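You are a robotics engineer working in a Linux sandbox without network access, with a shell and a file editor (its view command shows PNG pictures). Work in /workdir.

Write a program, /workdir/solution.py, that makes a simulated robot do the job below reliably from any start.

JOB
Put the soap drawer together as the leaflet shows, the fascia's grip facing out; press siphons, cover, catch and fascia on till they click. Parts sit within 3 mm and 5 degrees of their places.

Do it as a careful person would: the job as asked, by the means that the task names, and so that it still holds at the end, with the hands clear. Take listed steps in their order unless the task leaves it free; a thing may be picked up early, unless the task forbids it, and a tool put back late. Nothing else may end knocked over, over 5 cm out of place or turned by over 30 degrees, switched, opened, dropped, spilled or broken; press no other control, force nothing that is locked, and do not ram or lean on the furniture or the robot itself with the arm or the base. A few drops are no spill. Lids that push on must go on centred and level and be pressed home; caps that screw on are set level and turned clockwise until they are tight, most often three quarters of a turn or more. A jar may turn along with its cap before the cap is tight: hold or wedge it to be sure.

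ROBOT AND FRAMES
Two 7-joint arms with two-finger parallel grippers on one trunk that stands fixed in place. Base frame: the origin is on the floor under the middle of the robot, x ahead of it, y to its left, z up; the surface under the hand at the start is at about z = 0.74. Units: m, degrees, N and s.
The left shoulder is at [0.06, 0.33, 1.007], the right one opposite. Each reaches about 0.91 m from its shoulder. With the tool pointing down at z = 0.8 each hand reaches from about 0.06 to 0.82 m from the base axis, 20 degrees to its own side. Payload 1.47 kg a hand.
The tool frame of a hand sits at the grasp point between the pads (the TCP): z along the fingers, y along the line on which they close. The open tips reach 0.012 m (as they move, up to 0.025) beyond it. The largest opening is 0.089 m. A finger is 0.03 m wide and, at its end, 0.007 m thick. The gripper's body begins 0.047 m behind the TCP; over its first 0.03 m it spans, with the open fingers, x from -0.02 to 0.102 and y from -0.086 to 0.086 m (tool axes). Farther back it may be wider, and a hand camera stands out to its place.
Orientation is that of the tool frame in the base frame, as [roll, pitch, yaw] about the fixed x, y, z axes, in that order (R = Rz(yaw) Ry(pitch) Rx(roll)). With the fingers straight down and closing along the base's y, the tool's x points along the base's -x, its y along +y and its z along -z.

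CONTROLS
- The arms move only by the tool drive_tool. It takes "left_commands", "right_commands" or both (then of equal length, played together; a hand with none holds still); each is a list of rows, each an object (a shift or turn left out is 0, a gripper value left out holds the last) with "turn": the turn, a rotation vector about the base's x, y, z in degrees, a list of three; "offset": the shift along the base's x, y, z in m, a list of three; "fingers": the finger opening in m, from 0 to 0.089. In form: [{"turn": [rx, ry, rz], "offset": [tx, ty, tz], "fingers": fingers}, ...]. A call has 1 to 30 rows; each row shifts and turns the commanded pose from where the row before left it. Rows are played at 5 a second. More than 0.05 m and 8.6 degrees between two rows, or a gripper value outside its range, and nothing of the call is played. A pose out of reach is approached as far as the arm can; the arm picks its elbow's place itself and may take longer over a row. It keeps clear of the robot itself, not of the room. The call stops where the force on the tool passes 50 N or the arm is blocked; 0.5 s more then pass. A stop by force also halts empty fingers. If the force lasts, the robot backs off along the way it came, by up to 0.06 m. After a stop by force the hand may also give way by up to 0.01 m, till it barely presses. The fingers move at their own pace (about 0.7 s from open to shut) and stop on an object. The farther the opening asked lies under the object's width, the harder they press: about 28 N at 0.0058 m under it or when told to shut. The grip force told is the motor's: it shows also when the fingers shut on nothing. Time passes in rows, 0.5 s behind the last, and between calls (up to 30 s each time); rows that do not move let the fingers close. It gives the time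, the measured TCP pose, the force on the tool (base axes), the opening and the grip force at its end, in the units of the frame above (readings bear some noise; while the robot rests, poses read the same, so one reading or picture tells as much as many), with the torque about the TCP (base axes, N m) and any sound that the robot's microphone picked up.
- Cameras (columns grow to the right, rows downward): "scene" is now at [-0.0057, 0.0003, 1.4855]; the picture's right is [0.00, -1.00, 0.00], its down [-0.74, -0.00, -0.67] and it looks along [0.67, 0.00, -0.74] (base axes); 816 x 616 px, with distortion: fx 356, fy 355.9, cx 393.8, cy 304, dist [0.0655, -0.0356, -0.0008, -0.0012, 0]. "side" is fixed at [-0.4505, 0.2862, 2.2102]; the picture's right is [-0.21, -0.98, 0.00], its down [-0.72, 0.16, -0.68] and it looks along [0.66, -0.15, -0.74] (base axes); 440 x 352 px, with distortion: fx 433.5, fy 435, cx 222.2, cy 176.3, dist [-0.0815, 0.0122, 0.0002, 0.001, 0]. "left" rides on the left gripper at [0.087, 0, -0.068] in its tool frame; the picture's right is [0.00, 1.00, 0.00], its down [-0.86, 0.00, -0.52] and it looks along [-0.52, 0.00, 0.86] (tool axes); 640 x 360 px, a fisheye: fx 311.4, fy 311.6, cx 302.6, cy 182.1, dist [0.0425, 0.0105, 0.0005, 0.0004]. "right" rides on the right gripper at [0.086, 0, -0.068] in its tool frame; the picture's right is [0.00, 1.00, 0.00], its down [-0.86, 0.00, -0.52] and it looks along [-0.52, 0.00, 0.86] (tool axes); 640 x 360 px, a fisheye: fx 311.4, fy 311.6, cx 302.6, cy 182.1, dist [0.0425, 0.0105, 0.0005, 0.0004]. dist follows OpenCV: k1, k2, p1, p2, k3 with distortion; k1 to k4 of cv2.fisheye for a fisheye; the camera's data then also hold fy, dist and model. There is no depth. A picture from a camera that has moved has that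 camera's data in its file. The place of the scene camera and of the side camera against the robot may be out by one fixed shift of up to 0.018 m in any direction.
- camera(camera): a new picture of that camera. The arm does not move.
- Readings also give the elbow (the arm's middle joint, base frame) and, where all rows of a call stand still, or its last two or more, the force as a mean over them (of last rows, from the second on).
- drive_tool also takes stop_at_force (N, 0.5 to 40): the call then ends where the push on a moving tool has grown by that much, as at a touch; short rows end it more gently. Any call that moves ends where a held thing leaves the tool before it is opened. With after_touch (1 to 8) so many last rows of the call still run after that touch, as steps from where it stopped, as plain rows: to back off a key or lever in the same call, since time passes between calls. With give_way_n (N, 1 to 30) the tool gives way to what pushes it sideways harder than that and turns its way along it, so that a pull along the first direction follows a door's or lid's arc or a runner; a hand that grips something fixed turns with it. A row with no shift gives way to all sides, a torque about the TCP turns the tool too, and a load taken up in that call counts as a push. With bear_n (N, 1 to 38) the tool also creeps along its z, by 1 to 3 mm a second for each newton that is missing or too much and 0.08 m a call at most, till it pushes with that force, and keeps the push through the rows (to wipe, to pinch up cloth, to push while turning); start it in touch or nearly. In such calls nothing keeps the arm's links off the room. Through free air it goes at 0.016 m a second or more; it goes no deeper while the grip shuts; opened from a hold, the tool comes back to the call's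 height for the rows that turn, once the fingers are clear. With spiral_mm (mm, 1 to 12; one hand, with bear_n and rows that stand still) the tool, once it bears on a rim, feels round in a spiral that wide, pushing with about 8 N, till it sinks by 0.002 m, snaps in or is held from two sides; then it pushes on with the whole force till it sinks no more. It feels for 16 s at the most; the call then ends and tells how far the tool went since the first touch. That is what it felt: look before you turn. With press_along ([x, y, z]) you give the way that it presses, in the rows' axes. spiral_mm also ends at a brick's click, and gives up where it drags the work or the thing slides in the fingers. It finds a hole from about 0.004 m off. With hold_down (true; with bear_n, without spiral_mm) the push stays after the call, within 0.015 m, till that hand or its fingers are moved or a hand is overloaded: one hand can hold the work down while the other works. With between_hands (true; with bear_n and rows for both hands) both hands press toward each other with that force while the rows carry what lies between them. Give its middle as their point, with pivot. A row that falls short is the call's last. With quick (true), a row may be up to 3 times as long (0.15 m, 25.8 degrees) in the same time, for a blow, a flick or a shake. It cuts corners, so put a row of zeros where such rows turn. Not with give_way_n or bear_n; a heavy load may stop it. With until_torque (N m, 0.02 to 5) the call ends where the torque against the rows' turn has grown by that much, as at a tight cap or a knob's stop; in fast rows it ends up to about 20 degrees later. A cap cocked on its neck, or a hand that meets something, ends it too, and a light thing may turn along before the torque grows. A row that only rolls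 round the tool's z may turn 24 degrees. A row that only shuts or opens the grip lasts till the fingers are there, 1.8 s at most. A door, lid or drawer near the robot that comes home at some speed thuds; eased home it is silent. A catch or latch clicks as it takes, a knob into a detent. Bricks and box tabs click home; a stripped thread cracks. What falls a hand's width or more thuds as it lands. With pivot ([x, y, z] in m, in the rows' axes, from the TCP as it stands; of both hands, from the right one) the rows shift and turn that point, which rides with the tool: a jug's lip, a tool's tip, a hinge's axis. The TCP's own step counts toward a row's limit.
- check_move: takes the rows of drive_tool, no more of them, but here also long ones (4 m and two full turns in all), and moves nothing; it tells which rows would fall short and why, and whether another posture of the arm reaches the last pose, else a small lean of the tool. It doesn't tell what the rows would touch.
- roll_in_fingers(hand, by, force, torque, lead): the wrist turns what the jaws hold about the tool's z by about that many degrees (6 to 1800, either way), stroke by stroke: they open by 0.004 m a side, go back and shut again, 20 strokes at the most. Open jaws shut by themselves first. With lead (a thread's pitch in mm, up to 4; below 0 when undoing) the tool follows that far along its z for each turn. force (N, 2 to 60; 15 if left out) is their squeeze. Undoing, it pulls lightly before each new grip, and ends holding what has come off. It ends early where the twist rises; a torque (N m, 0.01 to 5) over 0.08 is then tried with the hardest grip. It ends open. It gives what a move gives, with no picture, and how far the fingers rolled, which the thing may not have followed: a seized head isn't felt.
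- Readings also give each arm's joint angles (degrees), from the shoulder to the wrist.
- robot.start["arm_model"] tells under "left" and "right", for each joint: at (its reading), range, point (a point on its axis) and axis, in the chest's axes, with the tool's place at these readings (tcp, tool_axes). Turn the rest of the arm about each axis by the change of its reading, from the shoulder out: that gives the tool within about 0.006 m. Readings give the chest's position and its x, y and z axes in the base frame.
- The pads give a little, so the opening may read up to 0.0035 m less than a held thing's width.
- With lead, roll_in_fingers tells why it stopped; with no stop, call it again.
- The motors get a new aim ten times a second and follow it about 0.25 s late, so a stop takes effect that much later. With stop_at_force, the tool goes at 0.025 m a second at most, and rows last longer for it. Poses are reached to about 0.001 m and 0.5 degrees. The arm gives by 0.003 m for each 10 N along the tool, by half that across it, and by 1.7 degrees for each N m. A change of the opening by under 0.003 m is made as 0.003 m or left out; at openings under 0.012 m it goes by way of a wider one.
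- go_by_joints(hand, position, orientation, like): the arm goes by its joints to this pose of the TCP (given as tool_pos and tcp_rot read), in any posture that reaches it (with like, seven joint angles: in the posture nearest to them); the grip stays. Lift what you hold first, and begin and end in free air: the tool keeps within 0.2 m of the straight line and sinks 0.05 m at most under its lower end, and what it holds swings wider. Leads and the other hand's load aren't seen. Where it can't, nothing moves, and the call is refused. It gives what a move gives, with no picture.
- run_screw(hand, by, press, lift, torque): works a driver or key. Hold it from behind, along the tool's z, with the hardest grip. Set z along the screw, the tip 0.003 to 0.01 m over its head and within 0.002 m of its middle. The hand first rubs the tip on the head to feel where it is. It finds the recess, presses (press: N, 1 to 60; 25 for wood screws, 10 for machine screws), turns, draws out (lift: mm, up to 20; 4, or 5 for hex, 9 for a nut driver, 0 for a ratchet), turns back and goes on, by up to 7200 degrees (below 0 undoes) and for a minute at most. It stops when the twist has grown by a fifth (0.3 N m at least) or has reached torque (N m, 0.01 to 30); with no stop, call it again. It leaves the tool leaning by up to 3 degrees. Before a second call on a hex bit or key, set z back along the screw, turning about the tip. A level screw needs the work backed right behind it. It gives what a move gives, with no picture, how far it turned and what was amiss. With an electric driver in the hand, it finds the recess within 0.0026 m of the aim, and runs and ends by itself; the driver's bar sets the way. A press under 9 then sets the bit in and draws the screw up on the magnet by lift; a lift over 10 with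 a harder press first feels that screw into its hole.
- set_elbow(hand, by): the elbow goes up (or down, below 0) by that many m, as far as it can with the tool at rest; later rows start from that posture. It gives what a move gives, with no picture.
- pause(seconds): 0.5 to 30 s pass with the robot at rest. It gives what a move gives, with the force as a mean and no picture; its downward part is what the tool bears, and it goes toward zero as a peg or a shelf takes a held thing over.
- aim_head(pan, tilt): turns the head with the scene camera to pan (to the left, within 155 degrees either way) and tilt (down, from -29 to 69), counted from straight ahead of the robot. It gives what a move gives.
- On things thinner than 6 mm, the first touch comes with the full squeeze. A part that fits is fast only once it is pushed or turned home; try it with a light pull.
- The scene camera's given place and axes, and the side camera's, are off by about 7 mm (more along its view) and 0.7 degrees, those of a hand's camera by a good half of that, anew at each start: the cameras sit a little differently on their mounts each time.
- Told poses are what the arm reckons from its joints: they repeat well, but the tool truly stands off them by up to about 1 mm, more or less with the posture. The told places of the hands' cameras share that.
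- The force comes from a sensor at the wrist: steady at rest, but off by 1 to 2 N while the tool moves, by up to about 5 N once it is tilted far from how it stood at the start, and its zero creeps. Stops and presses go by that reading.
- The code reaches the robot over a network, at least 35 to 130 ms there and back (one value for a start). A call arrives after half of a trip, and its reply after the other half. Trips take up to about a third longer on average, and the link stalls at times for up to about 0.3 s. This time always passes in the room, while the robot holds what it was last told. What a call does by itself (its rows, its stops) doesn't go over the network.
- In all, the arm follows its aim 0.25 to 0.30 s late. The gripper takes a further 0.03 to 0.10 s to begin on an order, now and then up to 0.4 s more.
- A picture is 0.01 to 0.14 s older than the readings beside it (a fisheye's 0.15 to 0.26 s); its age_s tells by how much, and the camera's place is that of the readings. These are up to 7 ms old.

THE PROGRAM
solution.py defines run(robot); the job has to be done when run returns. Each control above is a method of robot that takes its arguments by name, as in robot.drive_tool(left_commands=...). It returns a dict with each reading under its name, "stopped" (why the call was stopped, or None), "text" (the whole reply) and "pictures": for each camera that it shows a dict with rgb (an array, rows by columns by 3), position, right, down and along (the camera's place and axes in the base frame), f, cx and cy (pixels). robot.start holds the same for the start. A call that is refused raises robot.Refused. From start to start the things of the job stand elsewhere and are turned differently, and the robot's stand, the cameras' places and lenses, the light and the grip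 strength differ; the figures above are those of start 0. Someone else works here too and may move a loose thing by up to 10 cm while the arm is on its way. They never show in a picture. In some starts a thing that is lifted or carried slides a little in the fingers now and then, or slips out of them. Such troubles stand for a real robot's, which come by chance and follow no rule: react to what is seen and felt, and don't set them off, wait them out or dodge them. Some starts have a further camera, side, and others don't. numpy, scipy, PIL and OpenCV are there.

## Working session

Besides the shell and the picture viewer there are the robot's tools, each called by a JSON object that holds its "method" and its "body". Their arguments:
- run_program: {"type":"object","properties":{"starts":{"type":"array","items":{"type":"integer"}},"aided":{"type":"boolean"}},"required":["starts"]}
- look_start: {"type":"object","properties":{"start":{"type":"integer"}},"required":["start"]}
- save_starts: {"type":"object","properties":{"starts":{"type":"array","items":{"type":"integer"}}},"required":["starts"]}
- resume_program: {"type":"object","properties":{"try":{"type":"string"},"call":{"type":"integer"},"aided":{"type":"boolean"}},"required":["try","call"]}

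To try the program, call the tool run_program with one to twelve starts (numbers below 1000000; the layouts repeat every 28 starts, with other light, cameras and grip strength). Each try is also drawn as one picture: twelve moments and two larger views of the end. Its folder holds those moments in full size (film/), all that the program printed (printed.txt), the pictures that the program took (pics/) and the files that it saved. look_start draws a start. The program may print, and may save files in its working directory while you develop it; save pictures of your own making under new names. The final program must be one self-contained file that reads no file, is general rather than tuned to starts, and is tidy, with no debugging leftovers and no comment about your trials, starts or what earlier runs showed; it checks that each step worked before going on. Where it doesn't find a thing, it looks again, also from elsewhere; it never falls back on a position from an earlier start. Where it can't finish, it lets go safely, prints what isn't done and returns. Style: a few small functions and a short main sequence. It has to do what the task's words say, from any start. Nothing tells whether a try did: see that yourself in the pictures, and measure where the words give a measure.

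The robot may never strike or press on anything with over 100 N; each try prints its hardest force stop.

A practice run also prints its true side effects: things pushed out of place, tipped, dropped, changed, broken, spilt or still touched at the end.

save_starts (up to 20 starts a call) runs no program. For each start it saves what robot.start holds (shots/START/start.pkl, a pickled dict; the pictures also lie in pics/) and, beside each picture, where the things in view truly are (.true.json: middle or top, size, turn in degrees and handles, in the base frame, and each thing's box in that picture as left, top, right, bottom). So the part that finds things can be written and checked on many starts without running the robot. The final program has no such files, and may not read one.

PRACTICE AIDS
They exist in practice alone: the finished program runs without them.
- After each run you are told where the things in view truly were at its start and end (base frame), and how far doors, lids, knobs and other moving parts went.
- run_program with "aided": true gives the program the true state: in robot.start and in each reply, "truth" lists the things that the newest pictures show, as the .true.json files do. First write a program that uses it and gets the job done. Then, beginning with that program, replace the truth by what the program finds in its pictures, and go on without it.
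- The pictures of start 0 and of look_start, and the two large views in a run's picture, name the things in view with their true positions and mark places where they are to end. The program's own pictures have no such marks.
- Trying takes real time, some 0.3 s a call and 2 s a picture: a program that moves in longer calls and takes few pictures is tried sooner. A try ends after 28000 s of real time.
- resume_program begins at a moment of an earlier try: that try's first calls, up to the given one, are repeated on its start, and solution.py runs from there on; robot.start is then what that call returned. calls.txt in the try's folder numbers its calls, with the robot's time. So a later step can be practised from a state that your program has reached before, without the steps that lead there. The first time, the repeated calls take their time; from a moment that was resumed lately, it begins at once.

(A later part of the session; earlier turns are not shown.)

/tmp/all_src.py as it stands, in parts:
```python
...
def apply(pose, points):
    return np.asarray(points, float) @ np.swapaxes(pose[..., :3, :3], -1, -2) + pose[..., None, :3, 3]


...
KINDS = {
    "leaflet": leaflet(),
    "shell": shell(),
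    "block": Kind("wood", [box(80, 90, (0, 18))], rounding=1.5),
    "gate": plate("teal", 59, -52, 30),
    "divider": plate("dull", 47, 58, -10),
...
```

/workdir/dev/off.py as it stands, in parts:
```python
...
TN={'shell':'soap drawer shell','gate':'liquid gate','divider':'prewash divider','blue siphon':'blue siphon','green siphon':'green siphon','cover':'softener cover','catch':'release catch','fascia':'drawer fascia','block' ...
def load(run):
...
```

```bash
cd /workdir/runs; grep -h END 011_*/log.txt; grep -v "  see \|mount" 011_start3/log.txt | cut -c1-190 | sed 's/drive_tool stopped: //' | head -120
```

```text
[382|c353|p40] END real 1091 cpu 56
[556|c435|p53] END real 1507 cpu 77
[675|c454|p70] END real 1938 cpu 66
[1623|c945|p182] END real 4344 cpu 379
[810|c656|p111] END real 2425 cpu 94
[1326|c824|p120] END real 3819 cpu 168
[ 74|c54|p11] END real 166 cpu 6
[779|c519|p86] END real 2157 cpu 104
[ 62|c41|p7]   swing right [ 36.9 -14.8 -67.6 120.  -14.8  66.6 -24.3]
[113|c65|p12] MOVE green siphon r c2.5 lean 28>62 w24 g0.7 at(410,-120)
[143|c78|p14]   hold green siphon w24.1 s 0.65 0.69 max 0.69 d [0.1 0.3 0.2] [0.1 0.4 0.5] est(410 -119 53 t1) true(410 -120 51 y-30 t1)
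[147|c81|p14]   touch 3N True z 33.0 left 4.9 
[163|c90|p15] INSERT green siphon l c0.2 lean 0>0 w24 g0.0 at(470,96)
[178|c102|p17]   hold green siphon w23.4 s 0.47 0.76 max 0.79 d [ 1.8 -0.4 -1.7] [ 0.2  1.7 -0. ] est(470 93 80 t2) true(470 95 79 y-36 t0)
[178|c102|p17]   refit s0.91 [-0.5 -0.5  0.3] [ 0.2 -0.  -0. ]
[185|c106|p17]   touch 5N True z 55.3 from goal [ 0.7 -0.6  2.1] 
[187|c107|p17]   touch 14N False z 54.9 from goal [ 0.8 -0.5  1.7] 
[189|c108|p17]     left None ['heard: snap']
[189|c108|p17]   touch 24N False z 52.8 from goal [ 2.5 -1.5 -0.4] SNAP
[194|c112|p18] DONE green siphon  true(472 95 27 y-37 t0) true(519 67 26 y66 t0)
[199|c116|p19] MOVE blue siphon l c2.4 lean 28>62 w20 g0.7 at(560,420)
[228|c129|p21]   hold blue siphon w19.9 s 0.74 0.75 max 0.75 d [-0.2 -0.2 -0.1] [ 0.2 -0.2  0.6] est(560 420 53 t1) true(560 421 52 y91 t0)
[232|c132|p21]   touch 3N True z 31.5 left 3.5 SNAP
[239|c138|p22] INSERT blue siphon l c0.2 lean 0>0 w20 g0.0 at(555,56)
[255|c150|p24]   hold blue siphon w19.6 s 0.40 0.67 max 0.73 d [-2.4 -0.2 -0.5] [-0.1  8.2  0.1] est(556 57 79 t8) true(555 55 82 y108 t1)
[255|c150|p24]   refit s0.89 [ 2.7 -0.5 -0.1] [ 0.   0.  -0.1]
[257|c154|p25]   hold blue siphon w19.6 s 0.64 0.62 max 0.64 d [-0.1 -0.2 -0.1] [-0.1 -0.1  0.1] est(558 55 78 t0) true(557 53 80 y108 t8)
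[257|c154|p25]   refit s0.85 [ 0.  -0.   0.1] [-0.   0.1 -0. ]
[262|c157|p25]   touch 7N True z 74.4 from goal [ 0.2 -0.2 20.8] 
[265|c162|p26]   hold blue siphon w19.6 s 0.64 0.62 max 0.64 d [-0.3  0.2 -0.2] [-0.1 -0.   0.1] est(558 55 79 t0) true(556 53 81 y109 t9)
[265|c162|p26]   refit s0.84 [-1.  -0.4  0.1] [ 0.  -0.  -0.1]
[270|c165|p26]   touch 7N True z 73.9 from goal [ 1.   1.8 20.4] 
[274|c170|p27]   hold blue siphon w19.6 s 0.59 0.60 max 0.62 d [ 0.1 -0.3  0.1] [-0.  -0.   0.1] est(557 55 79 t0) true(555 53 81 y108 t8)
[274|c170|p27]   refit s0.87 [ 0.4  0.6 -0.1] [0.  0.  0.2]
[278|c173|p27]   touch 7N True z 80.6 from goal [-0.1 -1.1 27.1] 
[281|c178|p28]   hold blue siphon w19.6 s 0.66 0.66 max 0.66 d [-0.3 -0.1 -0.1] [ 0.  -0.1  0.1] est(557 54 78 t0) true(556 53 80 y109 t8)
[281|c178|p28]   refit s0.85 [ 0.5 -0.6  0.1] [-0. -0. -0.]
[286|c181|p28]   touch 7N True z 74.5 from goal [-0.9  0.6 21.1] 
[289|c186|p29]   hold blue siphon w19.6 s 0.65 0.63 max 0.65 d [-0.1  0.3 -0.1] [0.  0.  0.1] est(557 55 78 t0) true(556 53 80 y110 t9)
[289|c186|p29]   refit s0.84 [-2.4  0.5 -0.2] [ 0.  0. -0.]
[293|c189|p29]   touch 7N True z 81.1 from goal [ 1.4 -1.6 28.1] 
[297|c194|p30]   hold blue siphon w19.6 s 0.63 0.62 max 0.63 d [ 0.1 -0.   0.1] [-0.2 -0.   0. ] est(555 54 78 t0) true(554 52 81 y110 t10)
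[297|c194|p30]   refit s0.85 [ 0.5 -0.8  0.1] [ 0. -0. -0.]
[301|c197|p30]   touch 7N True z 84.1 from goal [ 2.2  3.6 30.9] 
[304|c202|p31]   hold blue siphon w19.6 s 0.65 0.66 max 0.66 d [ 0.1 -0.   0.1] [-0.2 -0.   0. ] est(556 54 78 t0) true(555 52 80 y110 t10)
[304|c202|p31]   refit s0.86 [ 0.4 -0.1 -0.1] [-0. -0.  0.]
[308|c205|p31]   touch 7N True z 81.6 from goal [-1.1 -3.5 28.4] 
[309|c206|p31] !! Failed: the blue siphon does not go into its seat
[315|c210|p32]   hold blue siphon w19.6 s 0.74 0.79 max 0.79 d [-0.3  0.1 -0. ] [-0.2 -0.2  0.1] est(561 419 54 t0) true(560 416 56 y129 t10)
[332|c223|p34] INSERT blue siphon l c0.2 lean 0>0 w20 g0.0 at(557,54)
[348|c235|p36]   hold blue siphon w19.6 s 0.67 0.79 max 0.79 d [ 0.2 -0.2  0.1] [-0.3  0.1  0.1] est(556 54 79 t0) true(557 54 79 y88 t0)
[348|c235|p36]   refit s0.89 [-0.3  0.   0.2] [-0.1 -0.1 -0.1]
[355|c239|p36]   touch 5N True z 56.2 from goal [-0.2  0.2  1.2] 
[357|c240|p36]   touch 14N False z 56.0 from goal [ 0.6 -0.2  1. ] 
[359|c241|p36]   touch 24N False z 54.3 from goal [ 2.7 -1.5 -0.7] 
[363|c242|p36]     left None ['heard: snap']
[363|c242|p36]   touch 34N False z 44.2 from goal [  4.3  -2.6 -10.8] SNAP
[367|c246|p37] DONE blue siphon  true(560 53 27 y81 t0) true(521 64 26 y65 t0)
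[371|c250|p38] INSERT divider l c0.5 lean 0>0 w28 g0.0 at(540,119)
[387|c262|p40]   hold divider w28.0 s 0.78 0.79 max 0.79 d [-0.1  0.9  0. ] [-0.2  0.2 -0.1] est(540 118 96 t0) true(540 119 95 y-114 t1)
[387|c262|p40]   refit s0.89 [ 3.5 -2.2 -0.1] [ 0.1  0.  -0.3]
[390|c266|p41]   hold divider w28.0 s 0.74 0.74 max 0.74 d [ 0.2 -0.3  0.2] [ 0.1 -0.1  0. ] est(544 116 96 t0) true(544 117 95 y-114 t0)
[390|c266|p41]   refit s0.88 [-0.2  0.1 -0. ] [-0.1 -0.   0.1]
[398|c270|p41]   touch 5N True z 80.8 from goal [-0.1 -0.  -0.9] 
[401|c274|p42]   refit s0.58 [0.1 0.3 0.1] [ 0.1 -0.1  0. ]
[403|c276|p43] DONE divider  true(543 118 38 y-114 t0) true(521 65 26 y66 t0)
[405|c280|p44] INSERT gate l c0.3 lean 0>0 w28 g0.0 at(461,34)
[420|c292|p46]   hold gate w28.0 s 0.82 0.83 max 0.83 d [0.1 0.4 0.2] [-0.2 -0.   1.3] est(461 33 95 t0) true(460 34 94 y-117 t0)
[420|c292|p46]   refit s0.87 [ 0.4 -0.7  0.4] [-0.2  0.1  0.1]
[432|c300|p47]   refit s0.66 [ 0.1  0.2 -1.1] [-0.3  0.1 -0.1]
[433|c302|p48] DONE gate  true(461 35 38 y-115 t0) true(520 65 26 y65 t0)
[443|c308|p49] INSERT cover r c0.5 lean 0>0 w12 g0.0 at(562,51)
[460|c320|p51]   hold cover w11.9 s 0.78 0.78 max 0.78 d [0.4 0.4 0.3] [ 0.  -0.5 -0.3] est(561 51 72 t1) true(561 51 72 y65 t0)
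[460|c320|p51]   refit s0.83 [-1.8  2.3 -0.4] [ 0.1 -0.2  0.9]
[465|c324|p51]   touch 5N True z 85.3 from goal [0.5 0.2 2.7] 
[467|c325|p51]   touch 14N False z 85.0 from goal [0.6 0.5 2.4] 
[470|c326|p51]     right None ['heard: snap']
[470|c326|p51]   touch 24N False z 83.7 from goal [2.6 2.4 1.1] SNAP
[474|c330|p52] DONE cover  true(562 56 57 y66 t0) true(522 67 26 y66 t0)
[478|c334|p53] MOVE catch r c2.5 lean 28>62 w24 g0.7 at(560,-330)
[508|c347|p55]   hold catch w24.1 s 0.41 0.65 max 0.81 d [ 3.4 -0.  -0.3] [0.  9.8 0. ] est(560 -328 50 t10) true(560 -329 46 y-180 t0)
[512|c350|p55]   touch 3N True z 33.8 left 7.3 SNAP
[519|c356|p56] INSERT catch r c0.5 lean 0>0 w24 g0.0 at(424,114)
[538|c368|p58]   hold catch w24.1 s 0.72 0.74 max 0.74 d [-0.3  0.2 -0.1] [-0.3 -0.   0.6] est(425 114 73 t0) true(426 114 73 y-114 t0)
[538|c368|p58]   refit s0.77 [2.2 3.7 0.3] [ 0.  -0.   0.3]
[540|c372|p59]   hold catch w24.1 s 0.65 0.68 max 0.68 d [0.2 0.3 0.1] [-0.1  0.  -0. ] est(426 118 73 t0) true(428 117 72 y-113 t0)
[540|c372|p59]   refit s0.70 [-0.3  0.1 -0. ] [-0.  -0.1 -0. ]
[546|c376|p59]   touch 5N True z 81.0 from goal [-0.   0.2  2.9] 
[548|c377|p59]   touch 14N False z 80.8 from goal [0.3 0.6 2.7] 
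[550|c378|p59]   touch 24N False z 80.3 from goal [1.5 2.4 2.2] 
[554|c379|p59]     right None ['heard: snap']
[554|c379|p59]   touch 34N False z 76.9 from goal [ 3.4  4.7 -1.2] SNAP
[558|c383|p60] DONE catch  true(428 118 51 y-112 t0) true(524 70 26 y66 t0)
[570|c389|p61] HAND l c2.3 lean 15>56 w72 g1.6 at(540,80) / r c1.4 lean 0>0 w22 g0.0 at(380,-120)
[595|c401|p63]   hold fascia w72.4 s 0.63 0.63 max 0.63 d [-0.1 -1.  -0. ] [ 0.1  0.  -0.2] est(523 69 219 t35) true(522 69 218 y-59 t35)
[602|c405|p64]   refit s0.77 [-0.6  1.7  0.1] [-0.2  0.4  0.8]
[621|c416|p65]   hold fascia w24.8 s 0.82 0.85 max 0.85 d [-1.1  0.6  0.2] [ 0.2 -0.1 -0.1] est(379 -121 71 t0) true(380 -120 71 y180 t0)
[626|c419|p65]   touch 3N True z 80.3 left 2.0 SNAP
[631|c425|p66] INSERT fascia l c0.5 lean 0>0 w22 g0.0 at(622,24)
[655|c439|p68]   hold fascia w24.8 s 0.69 0.76 max 0.76 d [-0.5  0.4 -0.2] [ 0.9 -0.   0.3] est(621 25 97 t1) true(623 25 98 y66 t1)
[655|c439|p68]   refit s0.88 [ 2.9  1.1 -0.1] [ 0.1  0.1 -0.4]
[657|c443|p69]   hold fascia w24.8 s 0.71 0.75 max 0.75 d [-0.2  0.  -0.2] [ 0.1 -0.   0. ] est(624 25 96 t0) true(625 25 97 y66 t0)
[657|c443|p69]   refit s0.87 [0.2 0.1 0. ] [0.1 0.1 0.1]
[664|c447|p69]   touch 5N True z 86.3 from goal [-0.5 -0.2  3.4] 
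[666|c448|p69]     left None ['heard: snap']
[666|c448|p69]   touch 14N False z 85.1 from goal [-0.3 -0.4  2.2] SNAP
[671|c452|p70] DONE fascia  true(626 24 42 y66 t0) true(524 70 26 y66 t0)
[675|c454|p70] END real 1938 cpu 66
```

```bash
cd /workdir/dev; cat > /tmp/t.py <<'E'
from off import *
np.set_printoptions(precision=0,suppress=True,linewidth=170)
import glob
small=[]
for run in sorted(glob.glob('/workdir/runs/011_*')):
    S=load(run); first=None
    for i,s in enumerate(S):
        h=s.log['held']
        if not h: first=None if s.tag!='hand_over' else first; continue
        name=h[0]; k=KINDS[name]
        new=first is None or first[0]!=name or first[2]!=s.arm.side
        if new: first=(name,h[1],s.arm.side)
        else: continue
        o=[o for o in s.log['truth'] if o['name']==TN[name]]
        if not o: continue
        o=o[0]; P=s.tool@first[1]; c=np.array(o['centre'])*1000-(0,0,740)
        mid=k.middle+{'catch':(0,0,.5),'fascia':(0,-1.5,0),'gate':(0,0,-.9),'divider':(0,0,-.9)}.get(name,(0,0,.25))
        d=s.tool[:3,:3].T@(c-apply(P,[mid])[0]); dt=o['tilt']-np.degrees(np.arccos(P[2,2]))
        if norm(d)>2.3 or abs(dt)>2.5: print(run[-7:],i,s.tag[:4],name,'w%.1f'%s.opening,'d',d,'tilt %+.0f'%dt,'lean %.0f'%np.degrees(np.arccos(-s.tool[2,2])))
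        else: small.append((*d,dt))
np.set_printoptions(precision=2); print(len(small),np.mean(small,0),np.std(small,0))
E
python3 - < /tmp/t.py; cd ../runs; grep -h -B3 -A2 "left the tool" 011_*/log.txt | grep -v Failed | cut -c1-150 | sed 's/drive_tool stopped: //;s/the held thing.*//' | grep -v "  see" | head -40
```

```text
start28 19 put_ green siphon w23.7 d [-2.  0.  1.] tilt +2 lean 62
start28 53 put_ catch w23.9 d [-5.  0.  2.] tilt +4 lean 62
_start3 14 put_ green siphon w24.1 d [-2. -0.  1.] tilt +0 lean 63
_start3 24 line blue siphon w19.6 d [-0.  0. -3.] tilt +1 lean 0
start33 42 line divider w28.1 d [-1.  1. -0.] tilt +3 lean 0
start37 14 put_ green siphon w24.1 d [-3. -0.  4.] tilt +1 lean 62
start37 24 put_ blue siphon w19.4 d [-4.  0.  1.] tilt +1 lean 62
start37 48 line divider w28.1 d [-2. -1.  1.] tilt -0 lean 0
start44 17 put_ green siphon w23.6 d [-2. -1.  1.] tilt +1 lean 62
start44 97 put_ catch w23.9 d [-2.  0.  1.] tilt -0 lean 62
start52 16 put_ green siphon w24.0 d [-2. -0.  1.] tilt +1 lean 62
start52 26 put_ blue siphon w19.6 d [ 8. -0. 14.] tilt +43 lean 62
start52 32 put_ blue siphon w19.6 d [-2. -0.  0.] tilt +1 lean 62
start52 46 line divider w28.1 d [-1.  0.  2.] tilt -0 lean 0
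58 [-0.35 -0.09  0.1    nan] [0.96 0.46 0.73  nan]<stdin>:18: RuntimeWarning: invalid value encountered in arccos
```

```bash
cd /workdir/runs; for r in 28 33 44 52; do echo == $r; grep -B2 -A7 "Failed: the .* slipped" 011_start$r/log.txt | cut -c1-165 | sed 's/drive_tool stopped: //;s/; the commanded.*//' | grep -v "^--"; done | head -90
```

```text
== 28
[133|c83|p14] MOVE green siphon r c2.0 lean 28>62 w24 g0.7 at(560,-210)
[143|c87|p15]   see green siphon s0.73 e0.0 up0 (587.7 -221.9) y-178 sure true(587 -224 12 y93 t90)
[150|c90|p15] !! Failed: the green siphon slipped out of the fingers
[156|c96|p16]   see shell s0.93 e0.0 up1 (480.5 59.5) y92 sure true(492 60 26 y92 t0)
[160|c100|p17]   see green siphon s0.78 e0.0 up0 (592.8 -219.9) y-176 sure true(592 -221 12 y4 t90)
[160|c100|p17] MOVE green siphon r c2.0 lean 28>62 w24 g0.7 at(560,-210)
[169|c104|p18]   see green siphon s0.73 e0.0 up0 (592.5 -219.3) y-177 sure true(592 -221 12 y4 t90)
[181|c112|p19]   hold green siphon w23.7 s 0.56 0.81 max 0.83 d [1.  0.3 1.9] [-0.  12.5  0. ] est(559 -208 53 t13) true(560 -210 51 y-24 t2)
[186|c115|p19]   touch 3N True z 37.6 left 5.2 
[192|c121|p20]   see green siphon s0.73 e0.0 up1 (566.3 -220.5) y-156 sure true(566 -220 18 y-32 t0)
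== 33
[114|c64|p12] MOVE green siphon r c3.0 lean 28>62 w24 g0.7 at(560,-480)
[126|c68|p13]   see green siphon s0.72 e0.0 up0 (677.0 -310.8) y155 sure true(677 -313 12 y65 t90)
[138|c73|p13] !! Failed: the green siphon slipped out of the fingers
[143|c77|p14]   see shell s0.90 e0.0 up1 (547.1 -3.8) y107 sure true(560 -1 26 y107 t0)
[148|c81|p15]   see green siphon s0.73 e0.9 up0 (563.3 -434.5) y157 sure true(565 -434 12 y155 t90)
[148|c81|p15] MOVE green siphon r c2.2 lean 28>62 w24 g0.7 at(560,-420)
[162|c85|p16]   see green siphon s0.77 e0.0 up0 (564.9 -433.1) y156 sure true(565 -434 12 y155 t90)
[176|c93|p17]   hold green siphon w24.0 s 0.80 0.83 max 0.83 d [0.8 0.6 0.2] [-0.2 -0.5 -0.6] est(560 -419 55 t1) true(561 -419 54 y-118 t1)
[180|c96|p17]   touch 3N True z 29.8 left 2.6 
[188|c102|p18]   see green siphon s0.68 e0.0 up1 (560.4 -418.7) y-32 sure true(561 -420 18 y-118 t0)
[455|c282|p47]   hold gate w28.1 s 0.79 0.81 max 0.81 d [ 0.2 -0.5 -0.1] [ 0.6 -0.  -0.9] est(552 -67 95 t1) true(552 -68 95 y-76 t1)
[455|c282|p47]   refit s0.86 [-0.4  0.1  0.2] [-0.3 -0.  -0.1]
[459|c284|p47] !! Failed: the gate slipped out of the fingers
[465|c290|p48]   see shell s0.85 e0.0 up1 (569.4 -9.4) y103 sure true(581 -9 26 y103 t0)
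[468|c294|p49]   see block  [] sure true(672 352 9 y-12 t0)
[468|c294|p49]   see gate  []  true(552 -68 38 y-77 t0)
[480|c300|p50]   see block  [] sure true(672 352 9 y-12 t0)
[480|c300|p50]   see gate  []  true(552 -68 38 y-77 t0)
[505|c320|p54]   see shell s0.55 e0.0 up1 (567.6 -10.9) y104 sure true(581 -9 26 y103 t0)
[505|c320|p54]   see block s0.79 e0.0 up1 (670.4 355.1) y79 sure true(672 352 9 y-12 t0)
== 44
[177|c107|p18] INSERT green siphon r c0.2 lean 0>0 w24 g0.0 at(501,-64)
[180|c111|p19]   see green siphon s0.75 e0.0 up1 (559.8 -389.7) y-180 sure true(559 -390 18 y-101 t0)
[190|c116|p19] !! Failed: the green siphon slipped out of the fingers
[193|c120|p20]   see shell s0.85 e0.0 up1 (543.7 -72.8) y85 sure true(555 -74 26 y85 t0)
[201|c124|p21]   see green siphon  []  true(520 -389 12 y44 t90)
[206|c128|p22]   see green siphon  []  true(520 -389 12 y44 t90)
[232|c148|p26]   see shell s0.74 e0.0 up1 (543.2 -73.1) y85 sure true(555 -74 26 y85 t0)
[232|c148|p26]   see block s0.75 e0.0 up1 (625.6 261.3) y129 sure 
[232|c148|p26]   see block s0.75 e0.0 up1 (625.6 261.3) y129 sure 
[232|c148|p26]   see gate s0.59 e0.0 up1 (608.0 247.7) y130 sure true(609 248 38 y-51 t0)
[680|c469|p72]   see block s0.92 e0.0 up1 (626.3 261.4) y129 sure true(626 262 9 y39 t0)
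[680|c469|p72]   see divider s0.73 e0.0 up1 (643.3 275.4) y130 sure true(643 275 38 y-51 t0)
[691|c474|p72] !! Failed: the divider slipped out of the fingers
[694|c478|p73]   see shell s0.85 e0.0 up1 (544.9 -71.8) y85 sure true(557 -73 26 y85 t0)
[697|c482|p74]   see block s0.79 e0.0 up1 (625.3 259.8) y129 sure true(626 262 9 y39 t0)
[697|c482|p74]   see divider s0.26 e0.0 up0 (562.2 53.1) y-4 sure true(553 64 3 y-94 t88)
[697|c482|p74] DRAG divider left (552.7 58.1 28.7 | 167.3 21.7 -58.7) [-96.3  53.1]
[705|c486|p74]   touch 5N True z 29.2 left 10.6 
[714|c492|p75]   see block  [] sure true(626 262 9 y39 t0)
[714|c492|p75]   see divider s0.67 e0.0 up0 (463.5 114.7) y-97 sure true(465 115 3 y-97 t88)
== 52
[656|c442|p70] HAND l c3.2 lean 28>44 w72 g1.4 at(450,80) / r c1.5 lean 0>0 w22 g0.0 at(560,-210)
[666|c446|p71]   see fascia s0.62 e0.0 up0 (786.3 208.2) y-123 sure true(787 210 11 y-124 t87)
[676|c451|p71] !! Failed: the fascia slipped out of the fingers
[680|c455|p72]   see shell s0.85 e0.0 up1 (486.9 3.4) y103 sure true(499 7 26 y103 t0)
[692|c461|p73]   see fascia s0.95 e0.0 up0 (787.5 180.9) y-103 sure true(787 180 11 y-103 t87)
[704|c467|p74]   see fascia s0.85 e0.0 up0 (787.6 179.8) y-103 sure true(787 180 11 y-103 t87)
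[704|c467|p74] !! Failed: there is no way to take the fascia
[717|c473|p75]   see shell s0.82 e0.0 up1 (487.4 4.3) y103 sure true(499 7 26 y103 t0)
[729|c479|p76]   see fascia s0.91 e0.0 up0 (787.1 179.7) y-103 sure true(787 180 11 y-103 t87)
[729|c479|p76] !! Failed: there is no way to take the fascia
```

```bash
cd /workdir/runs; f(){ cut -c1-175 | sed 's/drive_tool stopped: //;s/; the commanded.*//'; }; echo == 17; grep -v "  see\|refit" 011_start17/log.txt | grep -B9 -m1 "no way home" | f; echo == 28;  grep -v "  see\|refit" 011_start28/log.txt | grep -B9 -m1 "no way home" | f; echo == 49; cat 011_start49/log.txt | f; echo == 37; grep -A22 "INSERT cover" 011_start37/log.txt | head -16 | f; echo == 33;  grep -A42 -m1 "INSERT blue" 011_start33/log.txt | f
```

```text
== 17
[359|c266|p40]     cannot follow left (420.0 590.0 240.0 | 180.0 0.0 0.0) [103.3  47.9 -26.6  98.3 -40.6  71.1 136.5]
[359|c267|p40]     cannot follow left (420.0 590.0 240.0 | 180.0 0.0 0.0) [103.3  47.9 -26.6  98.3 -40.6  71.1 136.5]
[359|c268|p40]     cannot follow left (420.0 590.0 240.0 | 180.0 0.0 0.0) [103.3  47.9 -26.6  98.3 -40.6  71.1 136.5]
[359|c269|p40]     cannot follow left (420.0 590.0 240.0 | 180.0 0.0 0.0) [103.3  47.9 -26.6  98.3 -40.6  71.1 136.5]
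[359|c270|p40]     cannot follow left (420.0 590.0 240.0 | 180.0 0.0 0.0) [103.3  47.9 -26.6  98.3 -40.6  71.1 136.5]
[359|c271|p40]     cannot follow left (320.6 -124.8 244.6 | -134.9 50.6 -53.0) [103.3  47.9 -26.6  98.3 -40.6  71.1 136.5]
[359|c272|p40]     cannot follow left (290.8 -72.7 244.6 | -134.9 50.6 -53.0) [103.3  47.9 -26.6  98.3 -40.6  71.1 136.5]
[359|c273|p40]     cannot follow left (260.9 -20.7 244.6 | -134.9 50.6 -53.0) [103.3  47.9 -26.6  98.3 -40.6  71.1 136.5]
[359|c274|p40]     cannot follow left (221.1 48.7 244.6 | -134.9 50.6 -53.0) [103.3  47.9 -26.6  98.3 -40.6  71.1 136.5]
[359|c274|p40] !! Failed: the left hand finds no way home
== 28
[528|c342|p53]   touch 3N True z 32.3 left 6.6 
[532|c346|p53]     cannot follow left (420.0 590.0 240.0 | 180.0 0.0 0.0) [ 89.7  50.2 -13.4  88.3 -49.5  77.1 136.2]
[532|c347|p53]     cannot follow left (420.0 590.0 240.0 | 180.0 0.0 0.0) [ 89.7  50.2 -13.4  88.3 -49.5  77.1 136.2]
[532|c348|p53]     cannot follow left (420.0 590.0 240.0 | 180.0 0.0 0.0) [ 89.7  50.2 -13.4  88.3 -49.5  77.1 136.2]
[532|c349|p53]     cannot follow left (420.0 590.0 240.0 | 180.0 0.0 0.0) [ 89.7  50.2 -13.4  88.3 -49.5  77.1 136.2]
[532|c350|p53]     cannot follow left (349.7 -154.4 244.4 | -135.3 50.8 -52.0) [ 89.7  50.2 -13.4  88.3 -49.5  77.1 136.2]
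[532|c351|p53]     cannot follow left (318.9 -102.9 244.4 | -135.3 50.8 -52.0) [ 89.7  50.2 -13.4  88.3 -49.5  77.1 136.2]
[532|c352|p53]     cannot follow left (288.1 -51.4 244.4 | -135.3 50.8 -52.0) [ 89.7  50.2 -13.4  88.3 -49.5  77.1 136.2]
[532|c353|p53]     cannot follow left (247.0 17.2 244.4 | -135.3 50.8 -52.0) [ 89.7  50.2 -13.4  88.3 -49.5  77.1 136.2]
[532|c353|p53] !! Failed: the left hand finds no way home
== 49
[ 27|c22|p3]   see leaflet s0.42 e0.0 up1 (949.9 -27.4) y-89 sure 
[ 27|c22|p3]   see shell s0.61 e0.0 up1 | s0.46 e0.0 up1 (538.2 165.1) y90 sure true(552 164 26 y90 t0)
[ 34|c26|p4]   see shell s0.46 e0.0 up1 | s0.36 e0.0 up1 (527.3 168.1) y89 sure true(552 164 26 y90 t0)
[ 40|c30|p5]   see shell s0.86 e0.0 up1 (547.1 169.9) y89 sure true(552 164 26 y90 t0)
[ 46|c34|p6]   see shell s0.47 e0.0 up1 | s0.36 e0.0 up1 (542.9 153.7) y89 sure true(552 164 26 y90 t0)
[ 52|c38|p7]   see shell s0.89 e0.0 up1 (547.2 169.8) y89 sure true(552 164 26 y90 t0)
[ 57|c42|p8]   see shell s0.47 e0.0 up1 | s0.36 e0.0 up1 (542.9 153.8) y89 sure true(552 164 26 y90 t0)
[ 63|c46|p9]   see shell s0.88 e0.0 up1 (547.4 169.8) y89 sure true(552 164 26 y90 t0)
[ 68|c50|p10]   see shell s0.47 e0.0 up1 | s0.36 e0.0 up1 (542.9 153.6) y89 sure true(552 164 26 y90 t0)
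[ 74|c54|p11]   see shell s0.89 e0.0 up1 (547.4 169.9) y89 sure true(552 164 26 y90 t0)
[ 74|c54|p11] !! Failed: the right camera could not be calibrated
[ 74|c54|p11] END real 166 cpu 6
== 37
[442|c338|p57] INSERT cover l c0.5 lean 0>0 w12 g0.0 at(529,76)
[446|c342|p58]   see cover s0.63 e0.0 up1 (536.5 -113.9) y25 sure true(537 -113 13 y24 t0)
[457|c350|p59]   hold cover w11.9 s 0.80 0.81 max 0.81 d [-0.4  0.7 -0. ] [-0.2 -0.2 -0.4] est(529 75 74 t1) true(530 77 73 y91 t0)
[457|c350|p59]   refit s0.87 [ 1.6  1.6 -0.5] [-0.   0.   0.1]
[461|c354|p59]   touch 5N True z 90.4 from goal [ 0.5 -0.3  8.4] 
[464|c359|p60]   hold cover w11.9 s 0.82 0.82 max 0.82 d [0.3 0.4 0. ] [-0.1  0.  -0.1] est(531 77 73 t0) true(532 79 73 y91 t0)
[464|c359|p60]   refit s0.85 [ 1.  -0.2  0.1] [-0.1 -0.  -0. ]
[468|c363|p60]   touch 5N True z 90.1 from goal [-0.9 -0.3  8. ] 
[471|c368|p61]   hold cover w11.9 s 0.81 0.82 max 0.82 d [-0.3 -0.4 -0.1] [-0.1  0.2  0.1] est(532 78 73 t0) true(533 80 73 y91 t1)
[471|c368|p61]   refit s0.86 [ 0.3 -0.   0. ] [0. 0. 0.]
[476|c372|p61]   touch 5N True z 90.3 from goal [ 2.  -0.8  8.2] 
[478|c377|p62]   hold cover w11.9 s 0.80 0.80 max 0.80 d [ 0.1  0.2 -0. ] [ 0.1  0.1 -0.1] est(533 77 74 t0) true(534 79 74 y91 t1)
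[478|c377|p62]   refit s0.86 [ 0.3 -0.   0.1] [-0.  0. -0.]
[483|c381|p62]   touch 5N True z 90.4 from goal [ 0.7 -2.2  8.3] 
[485|c386|p63]   hold cover w11.9 s 0.80 0.80 max 0.80 d [ 0.   0.4 -0.1] [0.1 0.2 0.1] est(532 77 74 t0) true(533 79 74 y91 t0)
[485|c386|p63]   refit s0.86 [ 0.3 -0.9 -0. ] [0.  0.  0.3]
== 33
[268|c151|p25] INSERT blue siphon l c0.2 lean 0>0 w20 g0.0 at(595,18)
[272|c155|p26]   see blue siphon s0.74 e0.0 up1 (560.5 242.4) y-5 sure true(561 241 18 y90 t0)
[284|c163|p27]   hold blue siphon w20.0 s 0.39 0.46 max 0.49 d [-2.1  0.2  5. ] [ 0.2 -1.8  0. ] est(594 20 74 t2) true(595 16 79 y114 t1)
[284|c163|p27]   refit s0.85 [ 4.9  2.5 -0.3] [-0.   0.2 -0.2]
[286|c167|p28]   hold blue siphon w20.0 s 0.48 0.50 max 0.52 d [ 0.  -0.1 -0. ] [-0.  -0.   0.1] est(600 20 79 t0) true(601 16 84 y114 t2)
[286|c167|p28]   refit s0.84 [-0.3 -0.3  0. ] [ 0. -0. -0.]
[291|c170|p28]   touch 7N True z 85.4 from goal [ 0.2 -0.1 25.7] 
[295|c175|p29]   hold blue siphon w19.6 s 0.26 0.51 max 0.60 d [-5.4  0.1  8.7] [-0.1 -8.4 -0.2] est(598 25 70 t9) true(600 17 84 y116 t4)
[295|c175|p29]   refit s0.82 [-0.   0.2 -0.2] [ 0. -0. -0.]
[298|c179|p30]   hold blue siphon w19.6 s 0.43 0.50 max 0.60 d [-2.2 -0.3  4. ] [-0.3 -3.2 -0.1] est(599 22 74 t3) true(600 15 93 y116 t5)
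[298|c179|p30]   refit s0.84 [-0.2  0.   0.3] [-0.1  0.1  0. ]
[300|c183|p31]   hold blue siphon w19.6 s 0.54 0.54 max 0.65 d [-1.7 -0.1  8.2] [ -0.  -10.4  -0. ] est(599 20 70 t11) true(601 14 98 y116 t8)
[300|c183|p31]   refit s0.82 [ 0.  -0.1 -0.1] [ 0. -0. -0.]
[304|c187|p32]   hold blue siphon w19.6 s 0.57 0.62 max 0.63 d [-1.4  0.2  2.6] [0.1 0.8 0.1] est(600 19 75 t1) true(600 18 106 y116 t19)
[304|c187|p32]   refit s0.79 [-0.4  0.1 -0.1] [-0.   0.1 -0. ]
[307|c191|p33]   hold blue siphon w19.6 s 0.56 0.60 max 0.65 d [ 0.1 -0.1 -0. ] [-0.1 -0.  -0.1] est(599 20 79 t0) true(599 19 110 y116 t18)
[307|c191|p33]   refit s0.87 [ 0.2 -0.   0.2] [-0. -0.  0.]
[315|c195|p33]   touch 5N True z 85.8 from goal [0.  1.6 2.1] 
[317|c196|p33]   touch 14N False z 85.7 from goal [0.4 1.6 2. ] 
[320|c197|p33]   touch 24N False z 85.2 from goal [ 2.5 -0.8  1.5] 
[323|c198|p33]   touch 34N False z 80.0 from goal [ 4.4 -7.6 -3.7] 
[336|c204|p33]   touch 25N False z 66.6 from goal [  5.8 -14.7 -17.1] 
[340|c205|p33]   touch 40N False z 66.5 from goal [  9.3 -15.8 -17.2] 
[345|c206|p33]     left stopped in row 20 (left hand): the force on the tool passed its limit at 52 N (the readings are from after the 
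[346|c207|p33] TOP PRESS False
[347|c209|p34] DONE blue siphon DOUBT true(645 1 16 y77 t97) true(581 -9 26 y103 t0)
[352|c213|p35]   see block s0.92 e0.0 up1 (671.3 353.3) y79 sure true(672 352 9 y-12 t0)
[352|c213|p35]   see divider s0.41 e0.0 up1 (692.8 348.6) y79 sure true(693 348 38 y-102 t0)
[352|c213|p35] INSERT divider l c0.5 lean 0>0 w28 g0.0 at(544,57)
[358|c217|p36]   see block s0.88 e0.0 up1 (671.8 353.3) y-101 sure true(672 352 9 y-12 t0)
[358|c217|p36]   see divider s0.35 e0.0 up1 | s0.30 e0.0 up1 | s0.24 e0.0 up1 | s0.23 e0.0 up1 (693.1 349.0) y79 sure true(693 348 38 y-102 t0)
[374|c227|p37]   hold divider w28.1 s 0.69 0.77 max 0.77 d [-0.4  0.2  0.2] [-0.  -0.3  0. ] est(544 57 95 t0) true(545 56 94 y107 t0)
[374|c227|p37]   refit s0.16 [ 3.4 -6.7  0.1] [ 0.  -0.   0.3]
[374|c227|p37] !! Failed: the shell is not where it was
[382|c231|p38]   hold divider w28.1 s 0.69 0.73 max 0.73 d [ 0.2 -0.4  0.4] [-0.  -0.   0.2] est(694 349 74 t0) true(693 348 73 y-102 t0)
[388|c234|p38]   touch 3N True z 81.9 left 2.3 
[394|c240|p39]   see shell s0.83 e0.0 up1 (569.3 -9.7) y103 sure true(581 -9 26 y103 t0)
[399|c244|p40]   see block s0.91 e0.0 up1 (671.8 353.3) y-101 sure true(672 352 9 y-12 t0)
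[399|c244|p40]   see divider s0.46 e0.0 up1 (695.6 348.5) y79 sure true(695 347 38 y-102 t3)
[399|c244|p40] INSERT divider l c0.5 lean 0>0 w28 g0.0 at(566,49)
[404|c248|p41]   see block s0.90 e0.0 up1 (671.7 353.5) y-101 sure true(672 352 9 y-12 t0)
[404|c248|p41]   see divider s0.48 e0.0 up1 (695.5 348.6) y-101 sure true(695 347 38 y-102 t3)
[417|c256|p42]   hold divider w28.1 s 0.51 0.68 max 0.69 d [ 0.1 -0.1  0.5] [-0.1 -3.5  0. ] est(565 49 94 t3) true(565 48 94 y-77 t3)
```

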